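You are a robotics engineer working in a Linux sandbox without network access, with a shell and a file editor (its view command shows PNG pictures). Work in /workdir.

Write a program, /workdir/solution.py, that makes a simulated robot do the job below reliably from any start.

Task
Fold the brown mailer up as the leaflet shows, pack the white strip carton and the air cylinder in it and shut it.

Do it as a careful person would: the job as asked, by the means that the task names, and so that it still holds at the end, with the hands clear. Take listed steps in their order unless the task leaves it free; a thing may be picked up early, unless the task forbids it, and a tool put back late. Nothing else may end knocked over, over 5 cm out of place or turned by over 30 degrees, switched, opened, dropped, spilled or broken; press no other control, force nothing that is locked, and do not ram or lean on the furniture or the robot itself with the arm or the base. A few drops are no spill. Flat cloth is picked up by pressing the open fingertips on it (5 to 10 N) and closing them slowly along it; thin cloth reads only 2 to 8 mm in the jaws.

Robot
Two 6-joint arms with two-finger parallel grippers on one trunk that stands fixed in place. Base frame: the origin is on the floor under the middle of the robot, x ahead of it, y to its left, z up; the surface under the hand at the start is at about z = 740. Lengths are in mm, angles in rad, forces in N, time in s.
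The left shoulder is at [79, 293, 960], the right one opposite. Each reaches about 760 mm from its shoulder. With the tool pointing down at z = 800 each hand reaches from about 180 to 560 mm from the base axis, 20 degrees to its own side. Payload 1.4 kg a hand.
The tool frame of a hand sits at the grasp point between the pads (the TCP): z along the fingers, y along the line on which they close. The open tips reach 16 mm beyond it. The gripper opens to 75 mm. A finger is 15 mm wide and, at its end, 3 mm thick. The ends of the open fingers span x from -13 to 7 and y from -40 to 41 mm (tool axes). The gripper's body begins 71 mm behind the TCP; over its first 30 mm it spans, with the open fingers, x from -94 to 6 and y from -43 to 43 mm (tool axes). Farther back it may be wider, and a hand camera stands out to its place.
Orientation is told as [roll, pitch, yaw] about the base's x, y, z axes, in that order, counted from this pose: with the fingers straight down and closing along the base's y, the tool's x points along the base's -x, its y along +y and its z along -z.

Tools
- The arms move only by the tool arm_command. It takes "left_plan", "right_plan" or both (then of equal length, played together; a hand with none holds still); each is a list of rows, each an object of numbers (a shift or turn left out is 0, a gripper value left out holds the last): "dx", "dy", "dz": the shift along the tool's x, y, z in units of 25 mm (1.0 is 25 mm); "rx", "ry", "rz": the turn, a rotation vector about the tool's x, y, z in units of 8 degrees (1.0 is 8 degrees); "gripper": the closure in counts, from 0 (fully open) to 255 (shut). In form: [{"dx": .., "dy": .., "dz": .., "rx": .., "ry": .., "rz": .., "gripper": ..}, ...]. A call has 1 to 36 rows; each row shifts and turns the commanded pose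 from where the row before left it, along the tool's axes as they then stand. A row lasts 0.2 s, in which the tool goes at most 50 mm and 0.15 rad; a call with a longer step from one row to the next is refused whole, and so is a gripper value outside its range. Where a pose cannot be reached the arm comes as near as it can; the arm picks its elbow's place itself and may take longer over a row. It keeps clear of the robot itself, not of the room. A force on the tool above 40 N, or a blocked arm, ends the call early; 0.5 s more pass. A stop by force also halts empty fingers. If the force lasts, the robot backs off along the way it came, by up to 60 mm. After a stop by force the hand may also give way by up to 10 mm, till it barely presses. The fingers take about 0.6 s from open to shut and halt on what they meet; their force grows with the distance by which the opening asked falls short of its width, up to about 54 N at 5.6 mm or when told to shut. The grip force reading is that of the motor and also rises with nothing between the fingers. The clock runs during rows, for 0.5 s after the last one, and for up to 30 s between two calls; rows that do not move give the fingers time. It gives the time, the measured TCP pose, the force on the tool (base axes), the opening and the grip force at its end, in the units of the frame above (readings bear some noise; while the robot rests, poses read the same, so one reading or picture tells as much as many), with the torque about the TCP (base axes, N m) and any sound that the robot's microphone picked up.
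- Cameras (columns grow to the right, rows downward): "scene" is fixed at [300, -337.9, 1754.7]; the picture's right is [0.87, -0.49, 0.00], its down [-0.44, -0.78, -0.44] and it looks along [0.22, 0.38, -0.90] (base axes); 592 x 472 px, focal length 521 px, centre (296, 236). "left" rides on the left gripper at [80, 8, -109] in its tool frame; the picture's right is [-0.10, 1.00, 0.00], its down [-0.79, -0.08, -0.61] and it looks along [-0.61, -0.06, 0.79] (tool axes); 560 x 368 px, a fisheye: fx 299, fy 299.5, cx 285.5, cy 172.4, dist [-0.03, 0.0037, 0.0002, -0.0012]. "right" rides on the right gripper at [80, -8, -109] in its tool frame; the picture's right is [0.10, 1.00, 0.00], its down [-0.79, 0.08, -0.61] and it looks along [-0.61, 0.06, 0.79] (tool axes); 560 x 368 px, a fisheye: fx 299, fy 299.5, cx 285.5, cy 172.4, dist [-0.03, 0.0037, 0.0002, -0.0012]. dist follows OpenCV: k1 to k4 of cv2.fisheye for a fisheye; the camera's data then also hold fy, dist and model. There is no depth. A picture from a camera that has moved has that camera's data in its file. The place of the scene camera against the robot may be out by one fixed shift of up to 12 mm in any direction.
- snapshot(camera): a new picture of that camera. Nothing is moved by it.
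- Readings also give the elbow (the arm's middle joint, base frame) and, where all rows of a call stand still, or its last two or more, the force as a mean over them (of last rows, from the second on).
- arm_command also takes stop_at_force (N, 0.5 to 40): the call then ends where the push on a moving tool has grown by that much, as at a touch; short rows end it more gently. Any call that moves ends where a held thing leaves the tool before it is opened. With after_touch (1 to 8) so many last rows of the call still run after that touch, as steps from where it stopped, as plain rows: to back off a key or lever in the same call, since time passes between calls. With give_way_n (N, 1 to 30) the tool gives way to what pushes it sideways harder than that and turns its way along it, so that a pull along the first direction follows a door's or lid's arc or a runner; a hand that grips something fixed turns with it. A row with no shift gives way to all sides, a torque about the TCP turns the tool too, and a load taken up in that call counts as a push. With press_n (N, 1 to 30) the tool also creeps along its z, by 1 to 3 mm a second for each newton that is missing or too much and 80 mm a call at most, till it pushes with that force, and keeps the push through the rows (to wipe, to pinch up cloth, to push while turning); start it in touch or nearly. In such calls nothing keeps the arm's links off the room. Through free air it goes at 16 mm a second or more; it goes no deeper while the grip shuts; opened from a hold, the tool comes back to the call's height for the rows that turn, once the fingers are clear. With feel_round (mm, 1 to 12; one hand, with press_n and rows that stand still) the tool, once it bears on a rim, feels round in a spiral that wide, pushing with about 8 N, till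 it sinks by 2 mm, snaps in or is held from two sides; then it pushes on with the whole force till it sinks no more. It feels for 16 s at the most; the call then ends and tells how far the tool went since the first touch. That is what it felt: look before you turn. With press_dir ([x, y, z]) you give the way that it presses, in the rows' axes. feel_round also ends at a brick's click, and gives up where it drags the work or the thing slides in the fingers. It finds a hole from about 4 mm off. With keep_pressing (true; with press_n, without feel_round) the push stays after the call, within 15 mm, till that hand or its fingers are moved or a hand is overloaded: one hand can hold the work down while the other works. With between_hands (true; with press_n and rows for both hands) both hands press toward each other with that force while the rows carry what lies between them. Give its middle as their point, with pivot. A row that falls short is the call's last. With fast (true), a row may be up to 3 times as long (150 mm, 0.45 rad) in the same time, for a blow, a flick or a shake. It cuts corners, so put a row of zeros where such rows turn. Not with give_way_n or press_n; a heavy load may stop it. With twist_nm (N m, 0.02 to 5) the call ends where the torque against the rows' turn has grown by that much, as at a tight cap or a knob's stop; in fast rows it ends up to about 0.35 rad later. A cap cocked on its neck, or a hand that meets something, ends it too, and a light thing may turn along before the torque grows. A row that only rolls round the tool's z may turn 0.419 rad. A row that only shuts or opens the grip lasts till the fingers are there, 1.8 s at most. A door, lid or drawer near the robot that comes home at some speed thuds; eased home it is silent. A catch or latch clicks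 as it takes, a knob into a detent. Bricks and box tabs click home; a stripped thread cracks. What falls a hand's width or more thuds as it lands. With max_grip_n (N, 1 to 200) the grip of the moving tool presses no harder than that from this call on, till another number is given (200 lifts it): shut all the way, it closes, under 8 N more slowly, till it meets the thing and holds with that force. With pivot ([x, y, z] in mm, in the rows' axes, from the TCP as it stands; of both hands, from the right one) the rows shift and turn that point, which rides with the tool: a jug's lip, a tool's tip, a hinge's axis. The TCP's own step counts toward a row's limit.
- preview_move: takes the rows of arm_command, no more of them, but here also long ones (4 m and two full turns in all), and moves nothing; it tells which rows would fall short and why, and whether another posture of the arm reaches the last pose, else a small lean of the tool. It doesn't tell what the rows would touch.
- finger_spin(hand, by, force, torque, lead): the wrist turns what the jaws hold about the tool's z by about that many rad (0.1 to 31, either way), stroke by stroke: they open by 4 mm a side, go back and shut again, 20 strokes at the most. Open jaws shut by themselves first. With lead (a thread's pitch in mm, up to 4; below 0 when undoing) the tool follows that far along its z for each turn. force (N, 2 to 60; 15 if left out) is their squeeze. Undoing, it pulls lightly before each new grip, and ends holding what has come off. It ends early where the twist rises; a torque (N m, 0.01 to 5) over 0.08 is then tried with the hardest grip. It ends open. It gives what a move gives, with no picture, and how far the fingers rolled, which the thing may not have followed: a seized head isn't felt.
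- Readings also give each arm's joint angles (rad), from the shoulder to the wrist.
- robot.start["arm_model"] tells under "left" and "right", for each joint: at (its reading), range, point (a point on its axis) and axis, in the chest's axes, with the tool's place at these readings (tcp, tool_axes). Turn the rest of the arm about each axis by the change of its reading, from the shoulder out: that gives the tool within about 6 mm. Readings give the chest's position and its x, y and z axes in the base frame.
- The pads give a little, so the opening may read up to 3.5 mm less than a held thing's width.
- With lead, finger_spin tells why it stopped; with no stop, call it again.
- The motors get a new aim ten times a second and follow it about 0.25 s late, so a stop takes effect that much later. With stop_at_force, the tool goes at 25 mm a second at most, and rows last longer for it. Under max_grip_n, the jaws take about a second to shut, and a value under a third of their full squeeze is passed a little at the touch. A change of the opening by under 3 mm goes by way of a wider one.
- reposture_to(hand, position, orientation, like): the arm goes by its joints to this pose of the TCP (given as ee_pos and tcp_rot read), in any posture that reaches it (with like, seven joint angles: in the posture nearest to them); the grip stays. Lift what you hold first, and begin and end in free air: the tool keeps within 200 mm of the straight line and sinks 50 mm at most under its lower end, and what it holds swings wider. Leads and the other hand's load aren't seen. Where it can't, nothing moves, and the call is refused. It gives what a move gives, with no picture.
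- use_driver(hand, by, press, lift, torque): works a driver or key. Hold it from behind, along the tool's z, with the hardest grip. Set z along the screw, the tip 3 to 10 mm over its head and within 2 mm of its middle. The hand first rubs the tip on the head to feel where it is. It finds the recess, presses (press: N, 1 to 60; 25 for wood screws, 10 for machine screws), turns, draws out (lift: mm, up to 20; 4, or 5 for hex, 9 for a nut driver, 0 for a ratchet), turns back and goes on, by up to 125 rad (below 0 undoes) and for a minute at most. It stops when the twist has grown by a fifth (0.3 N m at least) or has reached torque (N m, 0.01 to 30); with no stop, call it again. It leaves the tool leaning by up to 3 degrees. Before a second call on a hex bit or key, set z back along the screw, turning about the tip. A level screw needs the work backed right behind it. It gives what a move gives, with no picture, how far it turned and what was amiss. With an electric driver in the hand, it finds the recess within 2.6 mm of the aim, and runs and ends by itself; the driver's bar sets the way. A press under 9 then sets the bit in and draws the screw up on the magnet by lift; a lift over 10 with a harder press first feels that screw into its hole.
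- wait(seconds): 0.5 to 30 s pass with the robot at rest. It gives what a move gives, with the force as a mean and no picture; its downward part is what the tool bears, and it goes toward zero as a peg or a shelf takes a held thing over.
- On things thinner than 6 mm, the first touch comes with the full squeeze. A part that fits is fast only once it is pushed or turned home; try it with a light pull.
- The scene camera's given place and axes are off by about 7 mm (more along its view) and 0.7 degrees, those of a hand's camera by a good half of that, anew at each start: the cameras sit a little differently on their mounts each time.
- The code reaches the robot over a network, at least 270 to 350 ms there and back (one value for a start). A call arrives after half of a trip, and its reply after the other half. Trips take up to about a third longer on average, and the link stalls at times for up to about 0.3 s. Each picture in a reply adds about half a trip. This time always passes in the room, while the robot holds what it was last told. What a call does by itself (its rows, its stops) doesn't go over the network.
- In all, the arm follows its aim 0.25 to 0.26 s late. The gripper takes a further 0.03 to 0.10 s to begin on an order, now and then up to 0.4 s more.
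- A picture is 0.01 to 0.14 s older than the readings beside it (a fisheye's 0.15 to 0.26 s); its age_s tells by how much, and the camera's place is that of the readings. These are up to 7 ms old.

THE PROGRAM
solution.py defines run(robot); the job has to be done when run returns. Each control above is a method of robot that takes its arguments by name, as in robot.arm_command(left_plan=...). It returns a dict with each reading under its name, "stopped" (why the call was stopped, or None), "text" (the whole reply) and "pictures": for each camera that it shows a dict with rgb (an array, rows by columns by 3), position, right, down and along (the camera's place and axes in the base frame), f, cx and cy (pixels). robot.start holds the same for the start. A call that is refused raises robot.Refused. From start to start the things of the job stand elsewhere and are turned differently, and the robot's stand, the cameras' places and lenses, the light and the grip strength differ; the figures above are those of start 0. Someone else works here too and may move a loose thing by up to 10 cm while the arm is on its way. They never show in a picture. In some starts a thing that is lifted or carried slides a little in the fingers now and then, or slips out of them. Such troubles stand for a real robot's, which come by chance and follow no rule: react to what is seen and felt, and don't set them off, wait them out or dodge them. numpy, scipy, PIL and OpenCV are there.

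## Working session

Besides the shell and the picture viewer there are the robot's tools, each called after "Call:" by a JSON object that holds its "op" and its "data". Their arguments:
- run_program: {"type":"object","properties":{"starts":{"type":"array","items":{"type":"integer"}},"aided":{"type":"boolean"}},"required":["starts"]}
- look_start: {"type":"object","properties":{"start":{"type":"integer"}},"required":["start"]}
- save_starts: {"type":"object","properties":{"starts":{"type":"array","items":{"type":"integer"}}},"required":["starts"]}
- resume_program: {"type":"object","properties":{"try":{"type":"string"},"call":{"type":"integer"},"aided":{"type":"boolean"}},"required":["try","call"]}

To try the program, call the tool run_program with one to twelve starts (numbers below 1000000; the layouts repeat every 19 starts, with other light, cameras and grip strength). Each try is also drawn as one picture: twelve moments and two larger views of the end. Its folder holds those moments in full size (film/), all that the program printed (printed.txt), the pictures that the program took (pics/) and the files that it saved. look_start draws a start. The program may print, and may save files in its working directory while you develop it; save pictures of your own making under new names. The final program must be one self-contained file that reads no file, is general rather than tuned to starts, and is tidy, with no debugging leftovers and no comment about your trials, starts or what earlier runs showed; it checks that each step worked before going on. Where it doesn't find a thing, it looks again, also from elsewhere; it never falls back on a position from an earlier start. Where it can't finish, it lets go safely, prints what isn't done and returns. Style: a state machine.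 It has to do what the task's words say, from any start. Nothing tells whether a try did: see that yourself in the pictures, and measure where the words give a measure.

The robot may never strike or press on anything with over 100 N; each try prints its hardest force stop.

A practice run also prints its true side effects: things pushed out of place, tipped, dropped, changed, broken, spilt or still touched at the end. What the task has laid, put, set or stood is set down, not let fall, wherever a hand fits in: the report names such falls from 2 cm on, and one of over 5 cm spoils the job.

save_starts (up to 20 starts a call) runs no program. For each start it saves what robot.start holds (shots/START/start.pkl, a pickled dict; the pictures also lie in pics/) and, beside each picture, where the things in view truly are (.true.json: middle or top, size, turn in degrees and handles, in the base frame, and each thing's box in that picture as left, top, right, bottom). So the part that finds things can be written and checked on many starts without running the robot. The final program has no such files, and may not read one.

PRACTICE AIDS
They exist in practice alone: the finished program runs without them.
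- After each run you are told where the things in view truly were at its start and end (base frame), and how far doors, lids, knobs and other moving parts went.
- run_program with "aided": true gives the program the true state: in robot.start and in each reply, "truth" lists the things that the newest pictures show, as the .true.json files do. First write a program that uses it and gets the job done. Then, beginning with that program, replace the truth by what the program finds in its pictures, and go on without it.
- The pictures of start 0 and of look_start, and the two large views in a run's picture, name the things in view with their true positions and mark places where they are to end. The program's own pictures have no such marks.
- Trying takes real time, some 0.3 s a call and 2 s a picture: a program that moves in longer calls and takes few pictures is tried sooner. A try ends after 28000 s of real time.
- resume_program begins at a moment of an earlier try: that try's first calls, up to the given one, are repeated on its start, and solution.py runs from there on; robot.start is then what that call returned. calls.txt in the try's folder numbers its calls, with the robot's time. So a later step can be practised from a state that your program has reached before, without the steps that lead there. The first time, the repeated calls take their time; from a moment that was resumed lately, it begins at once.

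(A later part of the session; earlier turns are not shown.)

```bash
cd /workdir; sed -n 1,380p src/e_job.py
```

```text
# ---------------------------------------------------------------- the job

SIDEWAYS = (340, -55, 90)      # where the mailer lies while its front and back walls are raised
STRAIGHT = (370, 15, 0)         # and where it stands from then on
WORK_AREA = [(100, -130), (300, -315), (465, -315), (570, -265), (590, 0), (570, 285), (470, 345), (325, 345), (100, 130)]
PARKS = {'carton': (555, -300), 'cylinder': (535, 340)}
ASIDE = {'left': Way((300, 410, 1045), aim(0, 22), width=OPEN), 'right': Way((230, -540, 1045), aim(-40, 22), width=OPEN)}
OVER_LID = [Way((-25, 170, 110), lean(25), width=0), Way((-40, 170, 215), lean(10, 0, 20)), Way((-20, 120, 258), lean(10, 0, 35)), Way((10, 0, 258), lean(20, 0, 35))]
MATCH = .62                    # how well an item's print has to be matched
FIT = .7                       # and how much of the mailer's outline
PINCH = 0.3                    # the opening to ask for on card
FRONT, BACK, SIDE = (59, 121.5), (59, 122, 237, 293), (103.4, 166.4, 173.2, 234.7)


def on_wall(x, hinge, angle, r, R, push=0, off=3, **rest):
    """The fingertip on the outside of a wall that stands at that angle on the crease y = hinge."""
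    along = np.array([0, cosd(angle), sind(angle)])
    out = np.array([0, sind(angle), -cosd(angle)])
    return Way((x, hinge, CARD / 2) + r * along + off * out, R, push=-push * out, **rest)


def on_panel(name, point, angles, R, push=0, off=3, **rest):
    """The fingertip on the outside of a panel, at a point that is told as the blank lies flat."""
    T = panel_poses(angles)[name]
    return Way(apply(T, (*point, -off)), R, push=push * T[:3, 2], **rest)


def by_edge(x, creases, angles, deep=18, tilt=0, pull=0, down=0, width=PINCH):
    """The jaws on the free edge of a strip of panels; its creases and, last, its edge lie flat at the given y."""
    P, turned = np.array([x, creases[0], CARD / 2]), 0
    for angle, length in zip(angles, np.diff(creases)):
        turned += angle
        along = np.array([0, cosd(turned), sind(turned)])
        P = P + length * along
    return Way(P - deep * along, lean(90 - turned, 0, tilt), push=pull * along + (0, 0, -down), width=width)


def over(grip):
    """The way above a grip from which the hand's camera sees the whole item."""
    return grip.but(P=(45 * np.sign(grip.R[0, 0]) + 85 * -grip.R[0, 2], 0, 100), width=OPEN)


def footprint(name, margin=0):
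    return [(x, y, 0) for x, y in band(-ITEMS[name][0] / 2 - margin, ITEMS[name][0] / 2 + margin, ITEMS[name][1] / 2 + margin)]


class Floor:
    """A map of the table, in cells of 4 mm."""

    POINTS = np.dstack([*np.meshgrid(np.arange(0, 800, 4.), np.arange(-600, 600, 4.)), np.full((300, 200), TABLE)])

    @staticmethod
    def cells(*polygons):
        mask = np.zeros((300, 200), np.uint8)
        for P in polygons:
            cv2.fillPoly(mask, [((np.array(P)[:, :2] + (0, 600)) / 4).round().astype(np.int32)], 1)
        return mask > 0


class Job:
    def __init__(self, robot):
        self.arms = Arms(robot)
        self.eyes = Eyes(self.arms)
        self.box, self.angles, self.items, self.doubts = np.eye(4), {}, {}, {}

    @property
    def frame(self):
        """The mailer's frame, turned by quarters to lie about as the robot's does."""
        return self.box @ pose(R=rz(-90 * round(yaw_of(self.box) / 90)))

    def move(self, paths, **how):
        """Takes hands through ways that are given for the left hand in the working frame."""
        self.arms.go({h: [w.sided(h).moved(self.frame) for w in ways] for h, ways in paths.items()}, **how)

    def press(self, hand, way, force=16, drag=0):
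        self.arms.press(hand, way.but(push=(0, drag, -force)).sided(hand).moved(self.frame))

    def firmly(self, hand, ways, **how):
        """Takes a hand through ways one by one, and makes up for how far it is held back."""
        more = np.zeros(3)
        for way in ways:
            self.move({hand: [way.shifted(*more)]}, **how)
            lag = self.arms.lag(hand) @ self.frame[:3, :3] * (1, SIGN[hand], 1)
            more = np.clip(more + .7 * (lag - more), -20, 20)

    def here(self, hand):
        return self.arms.way[hand].moved(inv(self.frame)).sided(hand)

    def fit(self, shift, turn):
        """Fits the mailer's pose and angles to a new picture, and tells whether the picture bears them out."""
        names, box, known = list(PANELS)[1:] + ['tilt'], self.box, self.angles
        sigma = np.array([self.doubts.get(n, 7 if n in known else 1.5 * (n in PANELS)) for n in names])
        mean = np.array([known.get(n, 0) for n in names])
        flat = lambda u: box @ pose((shift * u[0], shift * u[1], 0), rz(turn * u[2]))
        state = lambda u: (flat(u) @ about((59, 0, 0), (0, 1, 0), abs(sigma[-1] * u[-1])), dict(zip(names, mean + sigma * u[3:])))
        u, covariance, share = settle([self.eyes.look('scene')], state, 3 + len(names))
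        angles = state(u)[1]
        self.box, self.angles = flat(u), {n: angles[n] for n in PANELS if n in known or n in self.doubts}
        #% self.arms.robot.compare(self, angles, dict(zip(['x', 'y', 'yaw'] + names, np.sqrt(np.diag(covariance)) * np.r_[shift, shift, turn, sigma])), share)
        return share > FIT

    def doubt(self, *names, by=25):
        """Notes the creases that are about to be worked, whose angles may then be far from the known ones."""
        self.doubts = dict.fromkeys(names, by)

    def see(self, angles=(), shift=10, turn=3):
        """Looks at the mailer, which should now have these angles."""
        self.angles.update(angles)
        if not (self.fit(shift, turn) or self.fit(2 * shift, 2 * turn)):
            raise Trouble('the mailer does not look as it should')
        self.doubts = {}

    def let_go(self):
        """Opens jaws that hold the card, backs the hands out along their fingers and stands aside."""
        for h in HANDS:
            way = self.arms.way[h].but(push=(0, 0, 0), width=self.arms.width(h) + 12 * (1 < self.arms.width(h) < 50))
            back = way.but(P=way.P - 45 * way.R[:, 2])
            if way.P[2] < TABLE + 240:
                self.arms.go({h: [way, back if self.arms.reaches(h, back) else way]}, step=12, max_grip_n=200)
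        self.stand_aside()
        self.arms.anchor()

    def stand_aside(self):
        """Takes the hands straight up, as far as they reach, and then out of the scene camera's view of the table."""
        for h in HANDS:
            way = self.arms.way[h].but(push=(0, 0, 0))
            if gap(way.T, ASIDE[h].T)[0] > 30:
                above = [way.but(P=(*way.P[:2], z)) for z in np.arange(TABLE + 260, way.P[2], -30)]
                self.arms.go({h: [next((up for up in above if self.arms.reaches(h, up)), way)]})
                self.arms.travel(h, ASIDE[h])

    def viewpoint(self, hand, R, taken):
        """A way, far from those taken, from which the hand's camera sees much of the flat blank."""
        def worth(way):
            P = apply(inv(way.T @ self.arms.model[hand].lens) @ self.box, OUTLINE_POINT)
            pixels = np.abs(lens(self.arms.robot.start['pictures'][hand], P) - (280, 160))
            seen = (pixels < (250, 140)).all(1) & (np.linalg.norm(P, axis=1) < 450)
            return seen.sum() + .2 * min([np.linalg.norm(way.P - other.P) for other in taken] + [150])
        ways = [Way(P, R).sided(hand) for P in itertools.product(range(280, 461, 45), range(-100, 261, 45), (815, 880))]
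        return next(way for way in sorted(ways, key=worth, reverse=True) if self.arms.reaches(hand, way, 20))

    def survey(self):
        """Finds the blank and, by views of it, the errors of the arms and the cameras."""
        self.stand_aside()
        scene = self.eyes.look('scene')
        box = scene.find_blank()
        if box is None:
            raise Trouble('the blank was not found')
        self.box, shots = box, []
        for h in HANDS:
            ways = []
            for stance in ((0, -90, 30), (0, -55, 0), (50, -10, 0), (55, 0, 25), (15, 0, 25), (10, 55, 0), (0, 0, 0)):
                ways.append(self.viewpoint(h, lean(*stance), ways))
                self.arms.travel(h, ways[-1], rest=2)
                view = self.eyes.look(h)
                shots.append((h, self.arms.joints(h), view))
            self.arms.travel(h, ASIDE[h])
        box = self.eyes.calibrate(box, scene, shots)
        if box is None:
            raise Trouble('the views of the blank do not agree')
        self.box = box
        #% self.arms.robot.gauge(self)
        return 'clear_table'

    def find(self, name):
        """Looks for an item all over the table, with the arms out of the way."""
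        self.stand_aside()
        view = self.eyes.look('scene')
        value, place = view.find_item(name, (450, 200 * SIGN[ITEM_HAND[name]]), 400)
        #% self.arms.robot.compare_item(name, value, place)
        if value < MATCH:
            raise Trouble(f'the {name} was not found')
        self.items[name] = place
        flat = view.cover(self.box, self.angles) | view.fill([view.pixels(apply(place, footprint(name, 22)))])
        self.eyes.note_room(view.bare() | ndimage.binary_dilation(flat, iterations=4))

    def holds(self, name, goal):
        """The best grip on an item (in its own frame) with which it can be set at the goal, and its pose there."""
        hand, place = ITEM_HAND[name], self.items[name]
        grips = [(abs(shift) + abs(tilt), Way((shift, 0, 7), aim(heading, tilt))) for heading in (0, 180)
                 for shift in (0, -20, 20, -40, 40) for tilt in (0, 15, -15, 30, -30, 42) if abs(shift) < ITEMS[name][0] / 3]
        options = [(cost + 15 * (self.eyes.risk(grip.moved(place)) + self.eyes.risk(grip.moved(T))), grip, T)
                   for cost, grip in grips for T in (goal, goal @ pose(R=rz(180)))]
        for _, grip, T in sorted(options, key=lambda option: option[0]):
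            if all(self.arms.reaches(hand, way) for way in (grip.moved(place), over(grip).moved(place), grip.moved(T), grip.moved(T).shifted(z=85))):
                return grip, T
        return None, None

    def look_at(self, name, near, reach, level=0):
        """An item's pose as its hand's camera sees it near a point, or None."""
        value, place = self.eyes.look(ITEM_HAND[name]).find_item(name, near, reach, level)
        #% self.arms.robot.compare_item(name, value, place)
        return place if value > MATCH else None

    def pick(self, name, goal):
        """Takes an item so that it can be set down at the goal. Gives the hand's ways at both places."""
        hand = ITEM_HAND[name]
        for _ in range(6):
            place = self.items[name]
            grip, turned = self.holds(name, goal)
            if grip is None:
                self.fetch(name)
                continue
            self.arms.travel(hand, over(grip).moved(place), rest=1)
            seen = self.look_at(name, place[:3, 3], 110)
            if seen is None:
                self.find(name)
                continue
            self.items[name] = seen @ pose(R=rz(180 * (abs(yaw_of(inv(place) @ seen)) > 90)))
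            if gap(place, self.items[name])[0] > 15 or gap(place, self.items[name])[1] > .17:
                continue
            start = grip.moved(self.items[name])
            self.arms.go({hand: [start.shifted(z=45), start]}, step=22, rest=1)
            self.arms.go({hand: [start.but(width=0)]}, rest=3, max_grip_n=30)
            if abs(self.arms.width(hand) - ITEMS[name][1]) < 6:
                return start, grip.moved(turned)
            self.arms.go({hand: [start.but(width=OPEN)]}, rest=2, max_grip_n=200)
            self.arms.go({hand: [start.shifted(z=85)]})
        raise Trouble(f'the {name} could not be picked up')

    def fetch(self, name):
        """Draws an item that can't be gripped where it lies toward its parking place, under a fingertip."""
        hand, (length, _, height) = ITEM_HAND[name], ITEMS[name]
        ends = apply(self.items[name], [(s * (length / 2 - 22), 0, height) for s in (1, -1)])
        P = min(ends, key=lambda end: self.arms.span(hand, end))
        step = unit(np.r_[np.subtract(PARKS[name], (70, 0)) - P[:2], 0])
        at = lambda far, z, push: Way(P + far * step + (0, 0, z), self.arms.stance(hand, P + far * step), push=push, width=0)
        self.arms.travel(hand, at(0, 70, (0, 0, 0)))
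        self.arms.go({hand: [at(0, 12, (0, 0, 0))]}, rest=1)
        self.arms.go({hand: [at(0, 0, (0, 0, -3.5)), at(110, 0, 1.5 * step + (0, 0, -3.5))]}, step=10)
        self.arms.go({hand: [at(110, 0, (0, 0, 0)), at(110, 70, (0, 0, 0))]}, step=15)
        self.find(name)

    def transfer(self, name, goal, height, room=30, via=None):
        """Picks an item up and sets it down at the goal, coming from the point via. The jaws open by `room` there."""
        hand = ITEM_HAND[name]
        for _ in range(6):
            start, end = self.pick(name, goal)
            try:
                self.arms.go({hand: [start.shifted(z=height)]}, step=30, keep=True)
                self.arms.travel(hand, end.shifted(z=height) if via is None else end.but(P=(*via[:2], end.P[2] + height)), keep=True)
                self.arms.go({hand: [end.shifted(z=height), end.shifted(z=14)]}, step=25, keep=True)
                if self.arms.width(hand) > ITEMS[name][1] - 6:
                    break
            except Slip:
                pass
            self.find(name)
        else:
            raise Trouble(f'the {name} keeps slipping out of the jaws')
        self.arms.go({hand: [end.but(push=(0, 0, -2))]}, step=8, rest=1)
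        self.arms.go({hand: [end.but(width=min(ITEMS[name][1] + room, OPEN))]}, rest=2, max_grip_n=200)
        self.arms.go({hand: [end.shifted(z=30), end.shifted(z=95)]}, step=20)
        self.items[name] = goal

    def clear_table(self):
        """Moves the items out of the room that the work needs, to bare parts of the table."""
        stops = [blend(self.box, on_table(*SIDEWAYS), s) for s in np.linspace(0, 1, 25)]
        panels = [np.c_[outline, np.zeros(len(outline))] for _, _, _, outline in PANELS.values()]
        needed = Floor.cells(WORK_AREA) | ndimage.binary_dilation(Floor.cells(*[apply(T, P) for T in stops for P in panels]), iterations=5)
        for name in ITEMS:
            self.find(name)
        for name in ITEMS:
            if (needed & Floor.cells(apply(self.items[name], footprint(name)))).any():
                self.transfer(name, self.parking(name, needed), 35)
        return 'turn_blank'

    def parking(self, name, needed):
        """A place for an item outside the needed cells, from which its hand can easily take it again."""
        hand, options = ITEM_HAND[name], []
        for x, y, yaw in itertools.product(range(-300, 91, 15), range(-90, 91, 15), (0, 25, -25, 50, -50, 90)):
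            spot = on_table(*np.add(PARKS[name], (x, y)), yaw)
            if not (needed & Floor.cells(apply(spot, footprint(name, 6)))).any() and self.eyes.clear(Floor.POINTS[Floor.cells(apply(spot, footprint(name, 20)))]).mean() > .99:
                options.append((math.hypot(x, y) + abs(yaw) / 2 + 15 * self.eyes.risk(Way((0, 0, 7), aim(0, 20)).moved(spot)), spot))
        for _, spot in sorted(options, key=lambda option: option[0]):
            if any(self.arms.reaches(hand, Way((0, 0, 7), aim(0, tilt)).moved(spot)) for tilt in (0, 15, 30)):
                #% print('park', name, spot[:2, 3], yaw_of(spot))
                return spot
        raise Trouble(f'there is no room for the {name}')

    def drag(self, goal):
        """Slides the flat blank toward the goal under two fingertips, set far apart on small panels."""
        spots = [(x, s * y, CARD) for x, y in ((-90, 127), (0, 135), (90, 127), (185, 115), (265, 0), (-90, 0)) for s in (1, -1)]
        for share in (1, .7, .5, .3):
            stops = [blend(self.box, goal, s) for s in np.linspace(0, share, 7)]
            tracks = [np.array([apply(T, spot) for T in stops]) for spot in spots]
            handy = {h: [t for t in tracks if t[:, 0].min() > 268 and self.arms.span(h, t).max() < 530] for h in HANDS}
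            pairs = [((a - b)[:, 1].min(), a, b) for a in handy['left'] for b in handy['right']]
            apart, *pair = max(pairs, key=lambda p: p[0], default=(0,))
            if apart > 190:
                break
        else:
            raise Trouble('the blank lies out of reach')
        ways = {h: [Way(P, self.arms.stance(h, P), push=2.5 * unit(v + 1e-6) + (0, 0, -4.5), width=0)
                    for P, v in zip(track, np.gradient(track, axis=0))] for h, track in zip(HANDS, pair)}
        both = lambda k, *legs: {h: [ways[h][k].shifted(z=z).but(push=(0, 0, -f)) for z, f in legs] for h in HANDS}
        self.arms.go(both(0, (45, 0), (10, 0)))
        self.arms.go(both(0, (0, 0), (0, 4.5)), step=6)
        self.arms.go(ways, step=16, turn=.08)
        self.arms.go(both(-1, (0, 4), (0, 0), (10, 0), (45, 0)), step=15)
        self.arms.go({h: [Way((330, 270, TABLE + 130), aim(), width=0).sided(h)] for h in HANDS})
        self.box = stops[-1]

    def turn_blank(self):
        x, y, yaw = SIDEWAYS
        left = yaw - yaw_of(self.box)
        if abs(left) < 5 and np.hypot(*(self.box[:2, 3] - (x, y))) < 12:
            self.arms.anchor()
            return 'crease_back'
        stages = max(1, math.ceil(abs(left) / 62))
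        goal = blend(self.box, on_table(x, y, yaw), 1 / stages)
        self.drag(blend(self.box, goal, 1.15))
        self.see(shift=20, turn=8)
        return 'turn_blank'

    def pinch(self, hand, grip, wide=50):
        """Shuts the jaws, which stand round a card, and tells whether they hold it."""
        self.move({hand: [grip.but(width=wide)]}, step=10)
        self.move({hand: [grip]}, rest=1)
        if self.arms.width(hand) > 1.2:
            return True
        self.move({hand: [grip.but(width=wide)]})
        return False

    def scoop(self, hand, y, z, grip):
        """Slides one jaw, at the height z, under a raised edge at y and takes the edge. Tells whether that worked."""
        low = lambda dy, dz: Way((grip.P[0], y + dy, z + dz), lean(54), (0, 28, 16), width=56)
        self.move({hand: [low(18, 12), low(10, 0)]}, step=20)
        self.move({hand: [low(-15, 0)]}, step=7)
        #@ **self.arms.later
        if abs(self.frame[:3, 1] @ self.arms.lag(hand)) < 9 and self.pinch(hand, grip, 56):
            return True
        self.move({hand: [low(20, 16)]})
        return False

    def take_edge(self, hand, names, creases, lifted, grip):
        """Takes the free edge of a strip of panels between the jaws, which end at the grip.

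        If the strip lies flat, a fingertip is pressed against the edge, rolled in under it and lifts it till the creases stand at
        the angles `lifted`. The edge then stays far enough off the table for a jaw to go under it.
        """
        x, y = grip.P[0], creases[-1]
        edge = lambda deep, **how: by_edge(x, creases, [self.angles.get(name, 0) for name in names], deep, **how)
        height = edge(0).P[2]
        if height > 55:
            self.move({hand: [edge(-35, width=50).shifted(z=30), edge(-25, width=50)]})
            if self.pinch(hand, edge(20)):
                return
            raise Trouble('a raised edge was missed')
        self.move({hand: [Way((x, y + 15, 95), lean(14, 6), width=0)]})
        if height > 12 and self.scoop(hand, y, 4, grip):
            return
        pry = lambda dy, z, out, heading, tilt, *push: Way((x, y + dy, z), lean(out, heading, tilt), (6.5, -3, 16), (0, *push), 0)
        arc = [by_edge(x, creases, s * np.array(lifted), deep=14).P for s in (.7, 1)]
        for _ in range(5):
            self.move({hand: [pry(14, 40, 14, 6, 0, 0, 0), pry(11, 14, 14, 6, 0, 0, 0)]})
            self.move({hand: [pry(7, 0, 14, 6, 0, 0, -2), pry(0, 0, 14, 6, 0, -5, -2)]}, step=4)
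            self.move({hand: [pry(0, 0, 14, 6, 0, -8, -1), pry(0, 5, 14, 6, -8, -8, 0), pry(0, 10, 14, 6, -25, -8, 0), pry(0, 11, 16, -15, -25, -8, 0),
                              pry(-1, 18, 38, -15, -25, -4, 0), pry(-3, 32, 54, -15, -22, -3, 0)]}, step=4)
            self.move({hand: [pry(-15, 42, 58, -10, -15, -1, 0), *[pry(P[1] - y, P[2], 56, -3, -5, 0, 0) for P in arc]]}, step=9, turn=.1)
            self.move({hand: [pry(arc[0][1] - y, arc[0][2], 56, 0, 0, 0, 0), pry(16, 45, 54, 0, 0, 0, 0)]}, step=20)
            if self.scoop(hand, y, 4, grip):
                return
        raise Trouble('an edge of the blank could not be lifted')

    def pin_from_front(self):
        """Pins the base with the right hand, which comes from above in case the blank has tipped onto its lid."""
        hold = Way((-15, 20, CARD), lean(52), (0, 3, 16), width=0)
        if not self.arms.presses('right'):
            self.move({'right': [hold.but(P=(-15, 130, 135), R=lean(35)), hold.but(P=(-15, 35, 115), R=lean(28))]})
            self.move({'right': [hold.but(P=(-15, 22, 35), R=lean(35)), hold.shifted(z=14)]}, step=18, rest=1)
            self.press('right', hold)

    def crease_back(self):
        """Raises the back wall by the lid's far edge, to give it a first bend."""
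        arc = lambda *angles, **how: by_edge(0, BACK, angles, **how)
        self.doubt('back', 'lid', 'tilt', by=15)
        self.pin_from_front()
        #@ later=dict(back=9, lid=10, flap=9)
        self.take_edge('left', ('back', 'lid', 'flap'), BACK, (29, 13, 4), arc(12, 4, 2))
        #@ back=80, lid=2, flap=0
```

```bash
cd /workdir; sed -n 380,730p src/e_job.py
```

```text
        #@ back=80, lid=2, flap=0
        self.move({'left': [*[arc(a, b, 0, pull=3) for a, b in ((18, 6), (28, 3), (40, 3), (53, 3), (66, 3)) if a > self.angles.get('back', 0)],
                            arc(82, 1, 0, pull=2)]}, step=12)
        #@ back=48, lid=0
        self.move({'left': [arc(66, 0, 0), arc(48, 0, 0)]}, step=20)
        self.angles.update(back=30, lid=5)
        self.check_pinch('left')
        return 'crease_front'

    def check_pinch(self, hand):
        if self.arms.width(hand) < 1.2:
            raise Trouble(f'the card is not in the {hand} hand')

    def crease_front(self):
        """Tips the blank by its lid, so that the right hand can take the front wall and give it a first bend."""
        x, tip = -15, 26
        arc = lambda *angles, **how: by_edge(0, BACK, angles, **how)
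        if not 1.2 < self.arms.width('left') < 6:
            return 'crease_back'
        self.move({'right': [Way((-15, 30, 20), lean(55)), Way((x, 140, 75), lean(50))]})
        #@ M=self.box @ about((59, 0, 0), (0, 1, 0), 13), later={}
        self.move({'left': [arc(32, 0, 0), arc(17, 0, 0)]}, step=12)
        if not self.scoop('right', 120, 14, by_edge(x, (-59, 121.5), [tip])):
            raise Trouble('the front wall was not caught')
        self.move({'left': [arc(17, 0, 0, width=50), arc(22, 0, 0, deep=-20, width=50).but(R=lean(60))]}, step=20)
        bend = lambda angle, **how: by_edge(x, FRONT, [angle], **how)
        #@ front=34
        self.move({'right': [bend(32), bend(45, down=2.5)]}, step=8)
        self.check_pinch('right')
        #@ front=19
        self.move({'right': [bend(30), bend(30, width=30), bend(30, deep=-20, width=30), Way((x, 145, 80), lean(45))]}, step=12)
        self.pin_from_front()
        self.see({'front': 13}, 15, 4)
        return 'back_wall'

    def back_wall(self):
        """Pushes the back wall far over and holds it there, so that it springs back to about upright."""
        x, start = -10, self.angles['back']
        if start > 72:
            return 'front_wall'
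        self.doubt('back')
        push = lambda *steps: [on_wall(x, 59, a, 52, lean(out), f, width=0) for a, out, f in steps if a > start]
        ways = push((48, 72, 0), (60, 68, 1), (75, 60, 3), (88, 52, 5), (100, 45, 6), (115, 35, 7), (128, 25, 8), (140, 15, 12))
        self.pin_from_front()
        self.move({'left': [Way((x, 290, 90), lean(62), width=0), Way((x, 220, 45), lean(68)), Way((x, 121, 30), lean(72))]})
        #@ back=140
        self.move({'left': ways}, step=8)
        self.arms.wait(8)
        #@ back=84
        self.move({'left': push((125, 25, 4), (105, 40, 2), (84, 50, 0)) + [Way((x, 90, 55), lean(50))]}, step=12)
        self.see({'back': 82})
        return 'back_wall'

    def front_wall(self):
        """The same for the front wall, while the left hand pins the base from over the lid."""
        x, start = np.clip(314 - apply(self.frame, (0, -59, 0))[0], -32, 0), self.angles['front']
        if start > 72:
            return 'turn_back'
        self.doubt('front')
        push = lambda *steps: [on_wall(x, 59, a, 51, lean(out, 0, tilt), f, width=0) for a, out, tilt, f in steps if a > start]
        under = lambda r, off: on_wall(x, 59, start, r, lean(54), off=off, width=0)
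        hold = Way((x + 77, 10, CARD), lean(0, 0, 3), width=0)
        clear = [Way((-15, 30, 25), lean(50))] * self.arms.presses('right') + [Way((x, 145, 75), lean(50), width=0), Way((x, 142, 18), lean(56))]
        if self.arms.presses('left'):
            self.move({'right': clear})
        else:
            self.move({'left': OVER_LID + [Way((20, 0, 110), lean(0, 0, 10)), hold.shifted(z=14)], 'right': clear}, rest=1)
            self.press('left', hold, 22, -2)
        #@ front=30
        self.move({'right': [Way((x, 132, 4), lean(54), width=0), under(51, 8.5)]}, step=8)
        #@ front=140
        self.move({'right': push((25, 58, 0, 3), (48, 62, 0, 3.5), (70, 60, 8, 4), (90, 58, 12, 4.5), (110, 56, 12, 5.5), (126, 53, 12, 7), (140, 50, 12, 10))}, step=8, turn=.08)
        self.arms.wait(8)
        #@ front=84
        self.move({'right': push((125, 52, 12, 4), (105, 52, 10, 2), (84, 50, 8, 0)) + [Way((x, 105, 62), lean(45))]}, step=12)
        self.see({'front': 81})
        return 'front_wall'

    def turn_back(self):
        """Takes the mailer by its front wall and slides it round till the lid is on the far side."""
        goal, heading = on_table(*STRAIGHT), 90
        if self.arms.presses('left'):
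            self.move({'left': [self.here('left').but(push=(0, 0, 0)), Way((35, 5, 130), lean(0, 0, 15)), *OVER_LID[:1:-1], Way((-60, 330, 200), lean(0, 0, 10))],
                       'right': [Way((-10, 140, 95), lean(25))]})
            self.see()
        if gap(self.box, goal)[0] < 12 and abs(yaw_of(self.box)) < 4:
            return 'ears right'
        if yaw_of(self.box) > 60:
            goal, heading = blend(self.box, goal, .5), -90
        slant = 90 - self.angles['front']
        grip = lambda box, width=PINCH: Way((-59 - 38 * sind(slant), 0, 38), ry(-slant) @ aim(heading), width=width).moved(box)
        self.arms.go({'right': [Way((-115, 0, 100), aim(min(heading, 0)), width=40).moved(self.box), grip(self.box, 40).shifted(z=55), grip(self.box, 40)]}, rest=1)
        self.arms.go({'right': [grip(self.box)]}, rest=1)
        self.check_pinch('right')
        #@ M=goal
        self.arms.go({'right': [grip(blend(self.box, goal, s)) for s in (.25, .5, .75, 1)]}, step=15, turn=.08)
        self.box = goal
        self.arms.go({'right': [grip(goal, 40)]}, rest=1)
        self.arms.go({'right': [grip(goal, 40).shifted(z=55), Way((-115, 0, 100), aim(0)).moved(goal)]})
        self.see()
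        return 'turn_back'

    def rise(self, hand):
        """The ways that take a hand out of the box and to its own side."""
        now = self.here(hand).but(push=(0, 0, 0))
        return [now, now.but(P=(now.P[0] - 25, now.P[1] + 12, 95)) if now.P[2] < 90 else now, Way((-45, 200, 130), lean(20, 0, 15))]

    def hold(self, hand, z=CARD):
        """Pins the base to the table, through what lies on it up to the height z."""
        way = Way((-14, 8 - z / 3, z), lean(23 - z / 5, 0, 25), (6.5, 3, 16), width=0)
        if not self.arms.presses(hand):
            self.move({h: self.rise(h) for h in HANDS})
            self.move({hand: [way.but(P=(-45, 150, 110)), way.but(P=(-40, 20, 95)), way.shifted(z=14)]})
            self.press(hand, way)

    def front_ear(self, hand):
        at = lambda a, out, heading, back, f, off=4: on_panel('left front ear', (-83, 142), {**self.angles, 'left front ear': a}, lean(out, heading, 0, back), f, off, width=0)
        first = at(0, 10, 68, 20, 0, 18)
        self.move({hand: [first.shifted(z=70), first]})
        #@ **{hand + ' front ear': 70}
        self.move({hand: [at(0, 10, 68, 20, 0), at(35, 15, 58, 18, 1), at(70, 25, 35, 16, 1.5)]}, step=9)
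        #@ **{hand + ' front ear': 140}
        self.move({hand: [at(95, 32, 15, 18, 1.5), at(120, 38, 0, 18, 1.5), at(140, 42, 0, 16, 2)]}, step=9)
        self.arms.robot.snapshot(camera='scene')
        self.arms.wait(7)
        #@ **{hand + ' front ear': 83}
        self.move({hand: [at(110, 40, 0, 18, 1), at(83, 40, 0, 18, 0, 10), at(83, 45, 0, 10, 0, 60).shifted(z=10)]}, step=15)

    def back_ear(self, hand):
        at = lambda a, out, tilt, f, off=6: on_panel('left back ear', (86, 142), {**self.angles, 'left back ear': a}, lean(out, 0, tilt), f, off, width=0)
        first = at(0, 62, -8, 0, 20)
        self.move({hand: [first.shifted(-60, 50, 15), first.shifted(0, 45, 10), first]})
        #@ **{hand + ' back ear': 70}
        self.move({hand: [at(0, 62, -8, 0), at(35, 62, 0, 1), at(70, 62, 12, 2)]}, step=9)
        #@ **{hand + ' back ear': 140}
        self.move({hand: [at(95, 62, 24, 2.5), at(120, 60, 30, 3), at(148, 63, 32, 4.5)]}, step=9)
        self.arms.robot.snapshot(camera='scene')
        self.arms.wait(7)
        #@ **{hand + ' back ear': 83}
        self.move({hand: [at(110, 60, 30, 1), at(83, 55, 20, 0, 12), at(83, 45, 15, 0, 60).shifted(-20, 0, 15)]}, step=15)

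    def square(self):
        """Pushes the front and back walls, which have given way, upright again."""
        hand = 'left'
        if min(self.angles['back'], self.angles['front']) > 75:
            return 'crease_side left'
        self.hold('right')
        back = lambda a, y, f=0, off=8: on_panel('back', (160, y), {'back': a}, lean(62, 0, -10), f, off, width=0)
        #@ back=66
        self.move({hand: [back(66, 165, 0, 20).shifted(x=-50, z=-20), back(66, 165, 0, 16), back(66, 108, 0, 16)]}, step=20)
        #@ back=92
        self.move({hand: [back(93, 108, 1)]}, step=8, rest=2)
        #@ back=83
        self.move({hand: [back(78, 108), back(78, 170, 0, 12)]}, step=15)
        front = lambda a, y, f=0, off=4: on_panel('front', (-106, y), {'front': a}, lean(10, 62, 0, 20), f, off, width=0)
        #@ front=66
        self.move({hand: [Way((20, 180, 70), lean(40, 20, 0, 10)), front(66, 150, 0, 14).shifted(z=20), front(66, 70, 0, 14)]}, step=25)
        #@ front=92
        self.move({hand: [front(92, 70, 2)]}, step=8, rest=2)
        #@ front=83
        self.move({hand: [front(78, 70), front(78, 90, 0, 8).shifted(z=50)]}, step=15)
        self.see({'back': 81, 'front': 81})
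        return 'square'

    def ears(self, hand):
        front, back = f'{hand} front ear', f'{hand} back ear'
        if min(self.angles.get(front, 0), self.angles.get(back, 0)) > 60:
            return 'ears left' if hand == 'right' else 'square'
        self.doubt(front, back)
        self.hold(OTHER[hand])
        if self.angles.get(front, 0) <= 60:
            self.front_ear(hand)
        if self.angles.get(back, 0) <= 60:
            self.back_ear(hand)
        self.see({front: 86, back: 82, 'back': 67, 'front': 72})
        return f'ears {hand}'

    def crease_side(self, hand):
        """Raises a side wall by its edge, then bends the inner wall against the outer one."""
        arc = lambda outer, bend, **how: by_edge(-6, SIDE, (outer, bend / 2, bend / 2), tilt=24, **how)
        names = [f'{hand} {part}' for part in ('outer', 'top', 'inner')]
        if self.angles.get(names[1], 0) + self.angles.get(names[2], 0) > 40:
            return f'roll_side {hand}'
        self.doubt(names[0], names[2], by=20)
        self.hold(OTHER[hand])
        #@ later={hand + ' outer': 12, hand + ' top': 9, hand + ' inner': 9}
        self.take_edge(hand, names, SIDE, (32, 8, 7), arc(24, 10))
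        #@ **{hand + ' outer': 82, hand + ' top': 0, hand + ' inner': 0}
        self.move({hand: [arc(45, 6, pull=2), arc(65, 4, pull=2), arc(82, 2, pull=1)]}, step=10)
        self.arms.wait(2)
        #@ **{hand + ' outer': 25, hand + ' top': 20, hand + ' inner': 20}
        self.move({hand: [arc(55, 10), arc(25, 40, down=1.5)]}, step=10)
        self.check_pinch(hand)
        self.move({OTHER[hand]: self.rise(OTHER[hand])})
        #@ **{hand + ' outer': 0, hand + ' top': 59, hand + ' inner': 59}
        self.move({hand: [arc(2, 65, down=2.5), arc(0, 90, down=3), arc(0, 118, down=3)]}, step=8)
        self.arms.wait(4)
        #@ **{hand + ' outer': 35, hand + ' top': 36, hand + ' inner': 36}
        self.move({hand: [arc(15, 90, down=1), arc(35, 72)]}, step=10)
        #@ **{hand + ' outer': 42}
        self.move({hand: [arc(38, 72, width=45), arc(42, 66, deep=-25, width=45), Way((-20, 215, 150), lean(15, 0, 18))]}, step=15)
        self.see(zip(names, (21, 1, 60)))
        return f'crease_side {hand}'

    def roll_side(self, hand):
        """One jaw stands the outer wall up, the other leads the inner wall over, and the palm presses its tabs home."""
        x, r = -6, 36
        names = [f'{hand} {part}' for part in ('outer', 'top', 'inner')]
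        start = self.angles[names[0]]
        if start > 78:
            return 'crease_side right' if hand == 'left' else 'pack'
        def lead(outer, bend, out, tilt, inward=0, down=0, width=None, off=2):
            angles = {'left outer': outer, 'left top': bend * bend / 400, 'left inner': bend - bend * bend / 400}
            way = on_panel('left inner', (x, SIDE[2] + r), angles, lean(out, 0, tilt), 0, off)
            width = width or (SIDE[0] + 2 - way.P[1]) / cosd(out)
            return way.but(at=(0, -width / 2, 16), push=(0, -inward, -down), width=width)
        self.doubt(names[0])
        self.hold(OTHER[hand])
        first = lead(start, 60, 58, 12, width=50, off=22)
        self.move({hand: [first.shifted(y=25, z=70), first]})
        #@ **{hand + ' outer': 70, hand + ' top': 5, hand + ' inner': 70}
        self.move({hand: [lead(start, 60, 58, 12, width=50)] + [lead(45, 66, 56, 14, 1.2, 0, 54)] * int(start < 40) + [lead(70, 72, 54, 17, 2, 0, 56)]}, step=9)
        #@ **{hand + ' outer': 90}
        self.firmly(hand, [lead(84, 72, 51, 19, 2.5, 0, 57), lead(90, 76, 47, 20, 2.5)], step=7)
        self.arms.robot.snapshot(camera='scene')
        #@ **{hand + ' top': 75, hand + ' inner': 100}
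        self.firmly(hand, [lead(90, bend, out, tilt, 2, down) for bend, out, tilt, down in
                           ((88, 40, 22, 1.5), (100, 33, 23, 2.5), (112, 28, 25, 3), (124, 23, 27, 3), (136, 18, 28, 2.5), (148, 13, 28, 2), (160, 8, 28, 1), (172, 3, 28, 0))], step=4)
        self.latch(hand)
        self.move({hand: self.rise(hand)[1:]})
        self.see({**dict.fromkeys(names, 90), 'back': 86, 'front': 86})
        if self.angles[names[0]] <= 78:
            self.angles.update(zip(names[1:], (28, 75)))
        return f'roll_side {hand}'

    def latch(self, hand):
        clicks = self.arms.clicks
        palm = lambda z, width, force=0: Way((-36, 100, z), lean(0, 0, 47), (6, 0, -71), (0, 0, -force), width)
        #@ **{hand + ' top': 60, hand + ' inner': 120}
        self.move({hand: [Way((-6, 100, 32), lean(0, 0, 28), width=11)]}, rest=2)
        self.move({hand: [palm(85, 11), palm(69, 11)]}, step=6, rest=1)
        for force, width in ((6, 11), (12, 11), (18, 11), (18, 7), (24, 7), (24, 11)):
            self.move({hand: [palm(66, width, force)]}, rest=3)
            if self.arms.clicks > clicks:
                break
        self.arms.robot.snapshot(camera='scene')
        self.move({hand: [palm(66, width), palm(85, width)]}, step=8)
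        if self.arms.clicks == clicks:
            def hook(out, s, down):
                width = (8 + s * sind(out)) / cosd(out)
                return Way((-6, 96, 66), lean(out, 0, 28), (0, -width / 2, 16 - s / cosd(28)), (0, 0, -down), width)
            self.move({hand: [hook(15, 30, 0), hook(30, 25, 0), hook(45, 20, 0)]}, step=6)
            for f in (5, 10, 16):
                self.move({hand: [hook(45, 20, f)]}, rest=2)
            for out, s in ((35, 22), (25, 25), (15, 28), (8, 30), (0, 32)):
                self.move({hand: [hook(out, s, 12)]}, step=5, rest=1)
            self.move({hand: [hook(0, 32, 0)]}, step=5, rest=1)
        self.move({hand: [self.here(hand).but(width=28)]}, rest=2)
        self.move({hand: [Way((-20, 100, 100), lean(0, 0, 28))]}, step=20)

    def pack(self):
        self.move({h: self.rise(h) for h in HANDS})
        self.transfer('carton', self.box @ pose((0, 0, CARD), rz(90)), 85, 9, apply(self.box, (-5, -230, 0)))
        shove = lambda x, z, f=0: Way((x, 0, z), lean(0, -90, 0, 8), push=(f, 0, 0), width=0)
        self.move({'right': [shove(-28, 90), shove(-30, 12)]}, step=20)
        self.move({'right': [shove(7, 12, .5)]}, step=8, rest=1)
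        self.move({'right': [shove(-8, 14), shove(-10, 95)] + self.rise('right')[2:]}, step=25)
        self.see()
        self.transfer('cylinder', self.box @ pose((-17, 0, CARD), rz(90)), 85, 8, apply(self.box, (-17, 230, 0)))
        self.move({'left': self.rise('left')})
        self.see()
        return 'wing left'

    def wing(self, hand):
        """Leads a wing of the lid round with the tip of one jaw and squeezes it against the lid, which the other jaw backs."""
        def lead(angle, push=0, off=2, width=None):
            way = on_panel('left wing', (172, 131), {**self.angles, 'left wing': angle}, lean(60, 88), push, off)
            width = width or on_panel('lid', (172, 0), self.angles, DOWN).P[0] - way.P[0]
            return way.but(at=(3, width / 2, 16), width=width)
        self.doubt(f'{hand} wing')
        self.hold(OTHER[hand], CARD + ITEMS['cylinder'][2])
        first = lead(0, 0, 22, width=30)
        self.move({hand: [first.shifted(-50, 75, 10), first.shifted(0, 55, 5), first]})
        #@ **{hand + ' wing': 70}
        self.move({hand: [lead(0, 0, 5, width=30), lead(30, 2.5, 5, width=45), lead(70, 2, 3, 56)]}, step=8)
        self.arms.robot.snapshot(camera='scene')
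        #@ **{hand + ' wing': 135}
        self.firmly(hand, [lead(90, 1.5, width=52), lead(105, 1.5), lead(120, 1), lead(135)], step=5)
        self.move({hand: [lead(146)]}, step=5)
        self.arms.robot.snapshot(camera='scene')
        self.arms.wait(7)
        #@ **{hand + ' wing': 80}
        self.move({hand: [lead(120, width=48), lead(95, width=56), lead(80, 0, 8, width=60), lead(80, 0, 50, width=60)]}, step=12)
        self.see({f'{hand} wing': 80})
        return 'wing right' if hand == 'left' else 'flap'

    def flap(self):
        """Takes the tuck flap by its end and gives it a first bend."""
        def grip(angle, out=0, width=PINCH):
            T = panel_poses({**self.angles, 'lid': self.angles['lid'] - max(angle - 45, 0) / 5, 'flap': angle})['flap']
            upright = panel_poses({'back': 90})['flap']
            return Way((275, 70, CARD / 2), upright[:3, :3].T @ lean(62, -90), width=width).shifted(y=out).moved(T)
        self.move({h: self.rise(h) for h in HANDS})
        self.move({'left': [grip(0, 110, 40).shifted(x=-50), grip(0, 50, 40), grip(0, 0, 40)]}, step=25, rest=1)
        self.move({'left': [grip(0)]}, rest=1)
        #@ flap=84, lid=-3
        self.move({'left': [grip(a).but(push=(0, 0, -2)) for a in (15, 35, 55, 70, 84)]}, step=8, turn=.1)
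        self.arms.robot.snapshot(camera='scene')
        self.arms.wait(2)
        #@ flap=50, lid=5
        self.move({'left': [grip(68), grip(52)]}, step=12)
        self.move({'left': [grip(52, 0, 20), grip(52, 60, 20)]}, step=20)
        self.see({'flap': 50})
        return 'tuck'

    def tuck(self):
        """Leads the flap down till the jaws span it and the lid as a wedge, carries that behind the front wall and presses the lid home."""
        def tips(lid, flap, reach):
            angles = {**self.angles, 'lid': lid, 'flap': flap}
            return on_panel('flap', (237 + 36, 0), angles, DOWN, off=1).P, on_panel('lid', (237 - reach, 0), angles, DOWN, off=1).P
        def lead(flap, tilt, width, up=0, down=0):
            P = tips(self.angles['lid'], flap, 0)[0]
            return Way(P + (0, 0, up), ry(-tilt) @ lean(20, -90), (5, -width / 2, 16), (0, 0, -down), width)
        def wedge(lid, flap, reach, push):
            front, back = tips(lid, flap, reach)
            width, tilt = np.linalg.norm(back - front), math.degrees(math.atan2(*(back - front)[::-2]))
            return Way(back, ry(-tilt) @ lean(20, -90), (5, width / 2, 16), push * np.array([sind(lid), 0, -cosd(lid)]), width)
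        start = self.angles['lid']
        self.move({'left': [lead(50, 10, 55, 40).shifted(-20, 130, 0), lead(50, 10, 55, 40), lead(50, 10, 55, 12)]})
        #@ flap=105
        self.move({'left': [lead(50, 10, 55), lead(72, 8, 52, 0, 2), lead(90, 5, 48, 0, 3), lead(105, 3, 44, 0, 3)]}, step=6)
        self.arms.robot.snapshot(camera='scene')
        for lid, flap, reach, push in ((start + 8, 113, 20, 3), (start + 20, 115, 28, 3), (38, 115, 34, 2.5), (50, 115, 36, 1.5), (60, 115, 36, 1), (70, 113, 36, .5)):
            #@ lid=lid, flap=flap
            self.move({'left': [wedge(lid, flap, reach, push)]}, step=5)
            self.arms.robot.snapshot(camera='scene')
        def press(lid, down=0, up=0):
            P = tips(lid, 90, 36)[1]
            return Way(P + (0, 0, up), ry(-22) @ lean(20, -90), (5, 32, 16), (0, 0, -down), 64)
        #@ flap=100
        self.move({'left': [press(71, 1)]}, step=5)
        #@ lid=92, flap=90
        self.move({'left': [press(82, 2), press(92, 5)]}, step=5, rest=2)
        self.arms.robot.snapshot(camera='scene')
        self.arms.wait(10)
        self.move({'left': [press(92), press(92, 0, 15)]}, step=4)
        self.stand_aside()
        self.doubt('lid')
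        self.see({'lid': 90, 'flap': 90})
        self.arms.wait(20)
        self.see()
```

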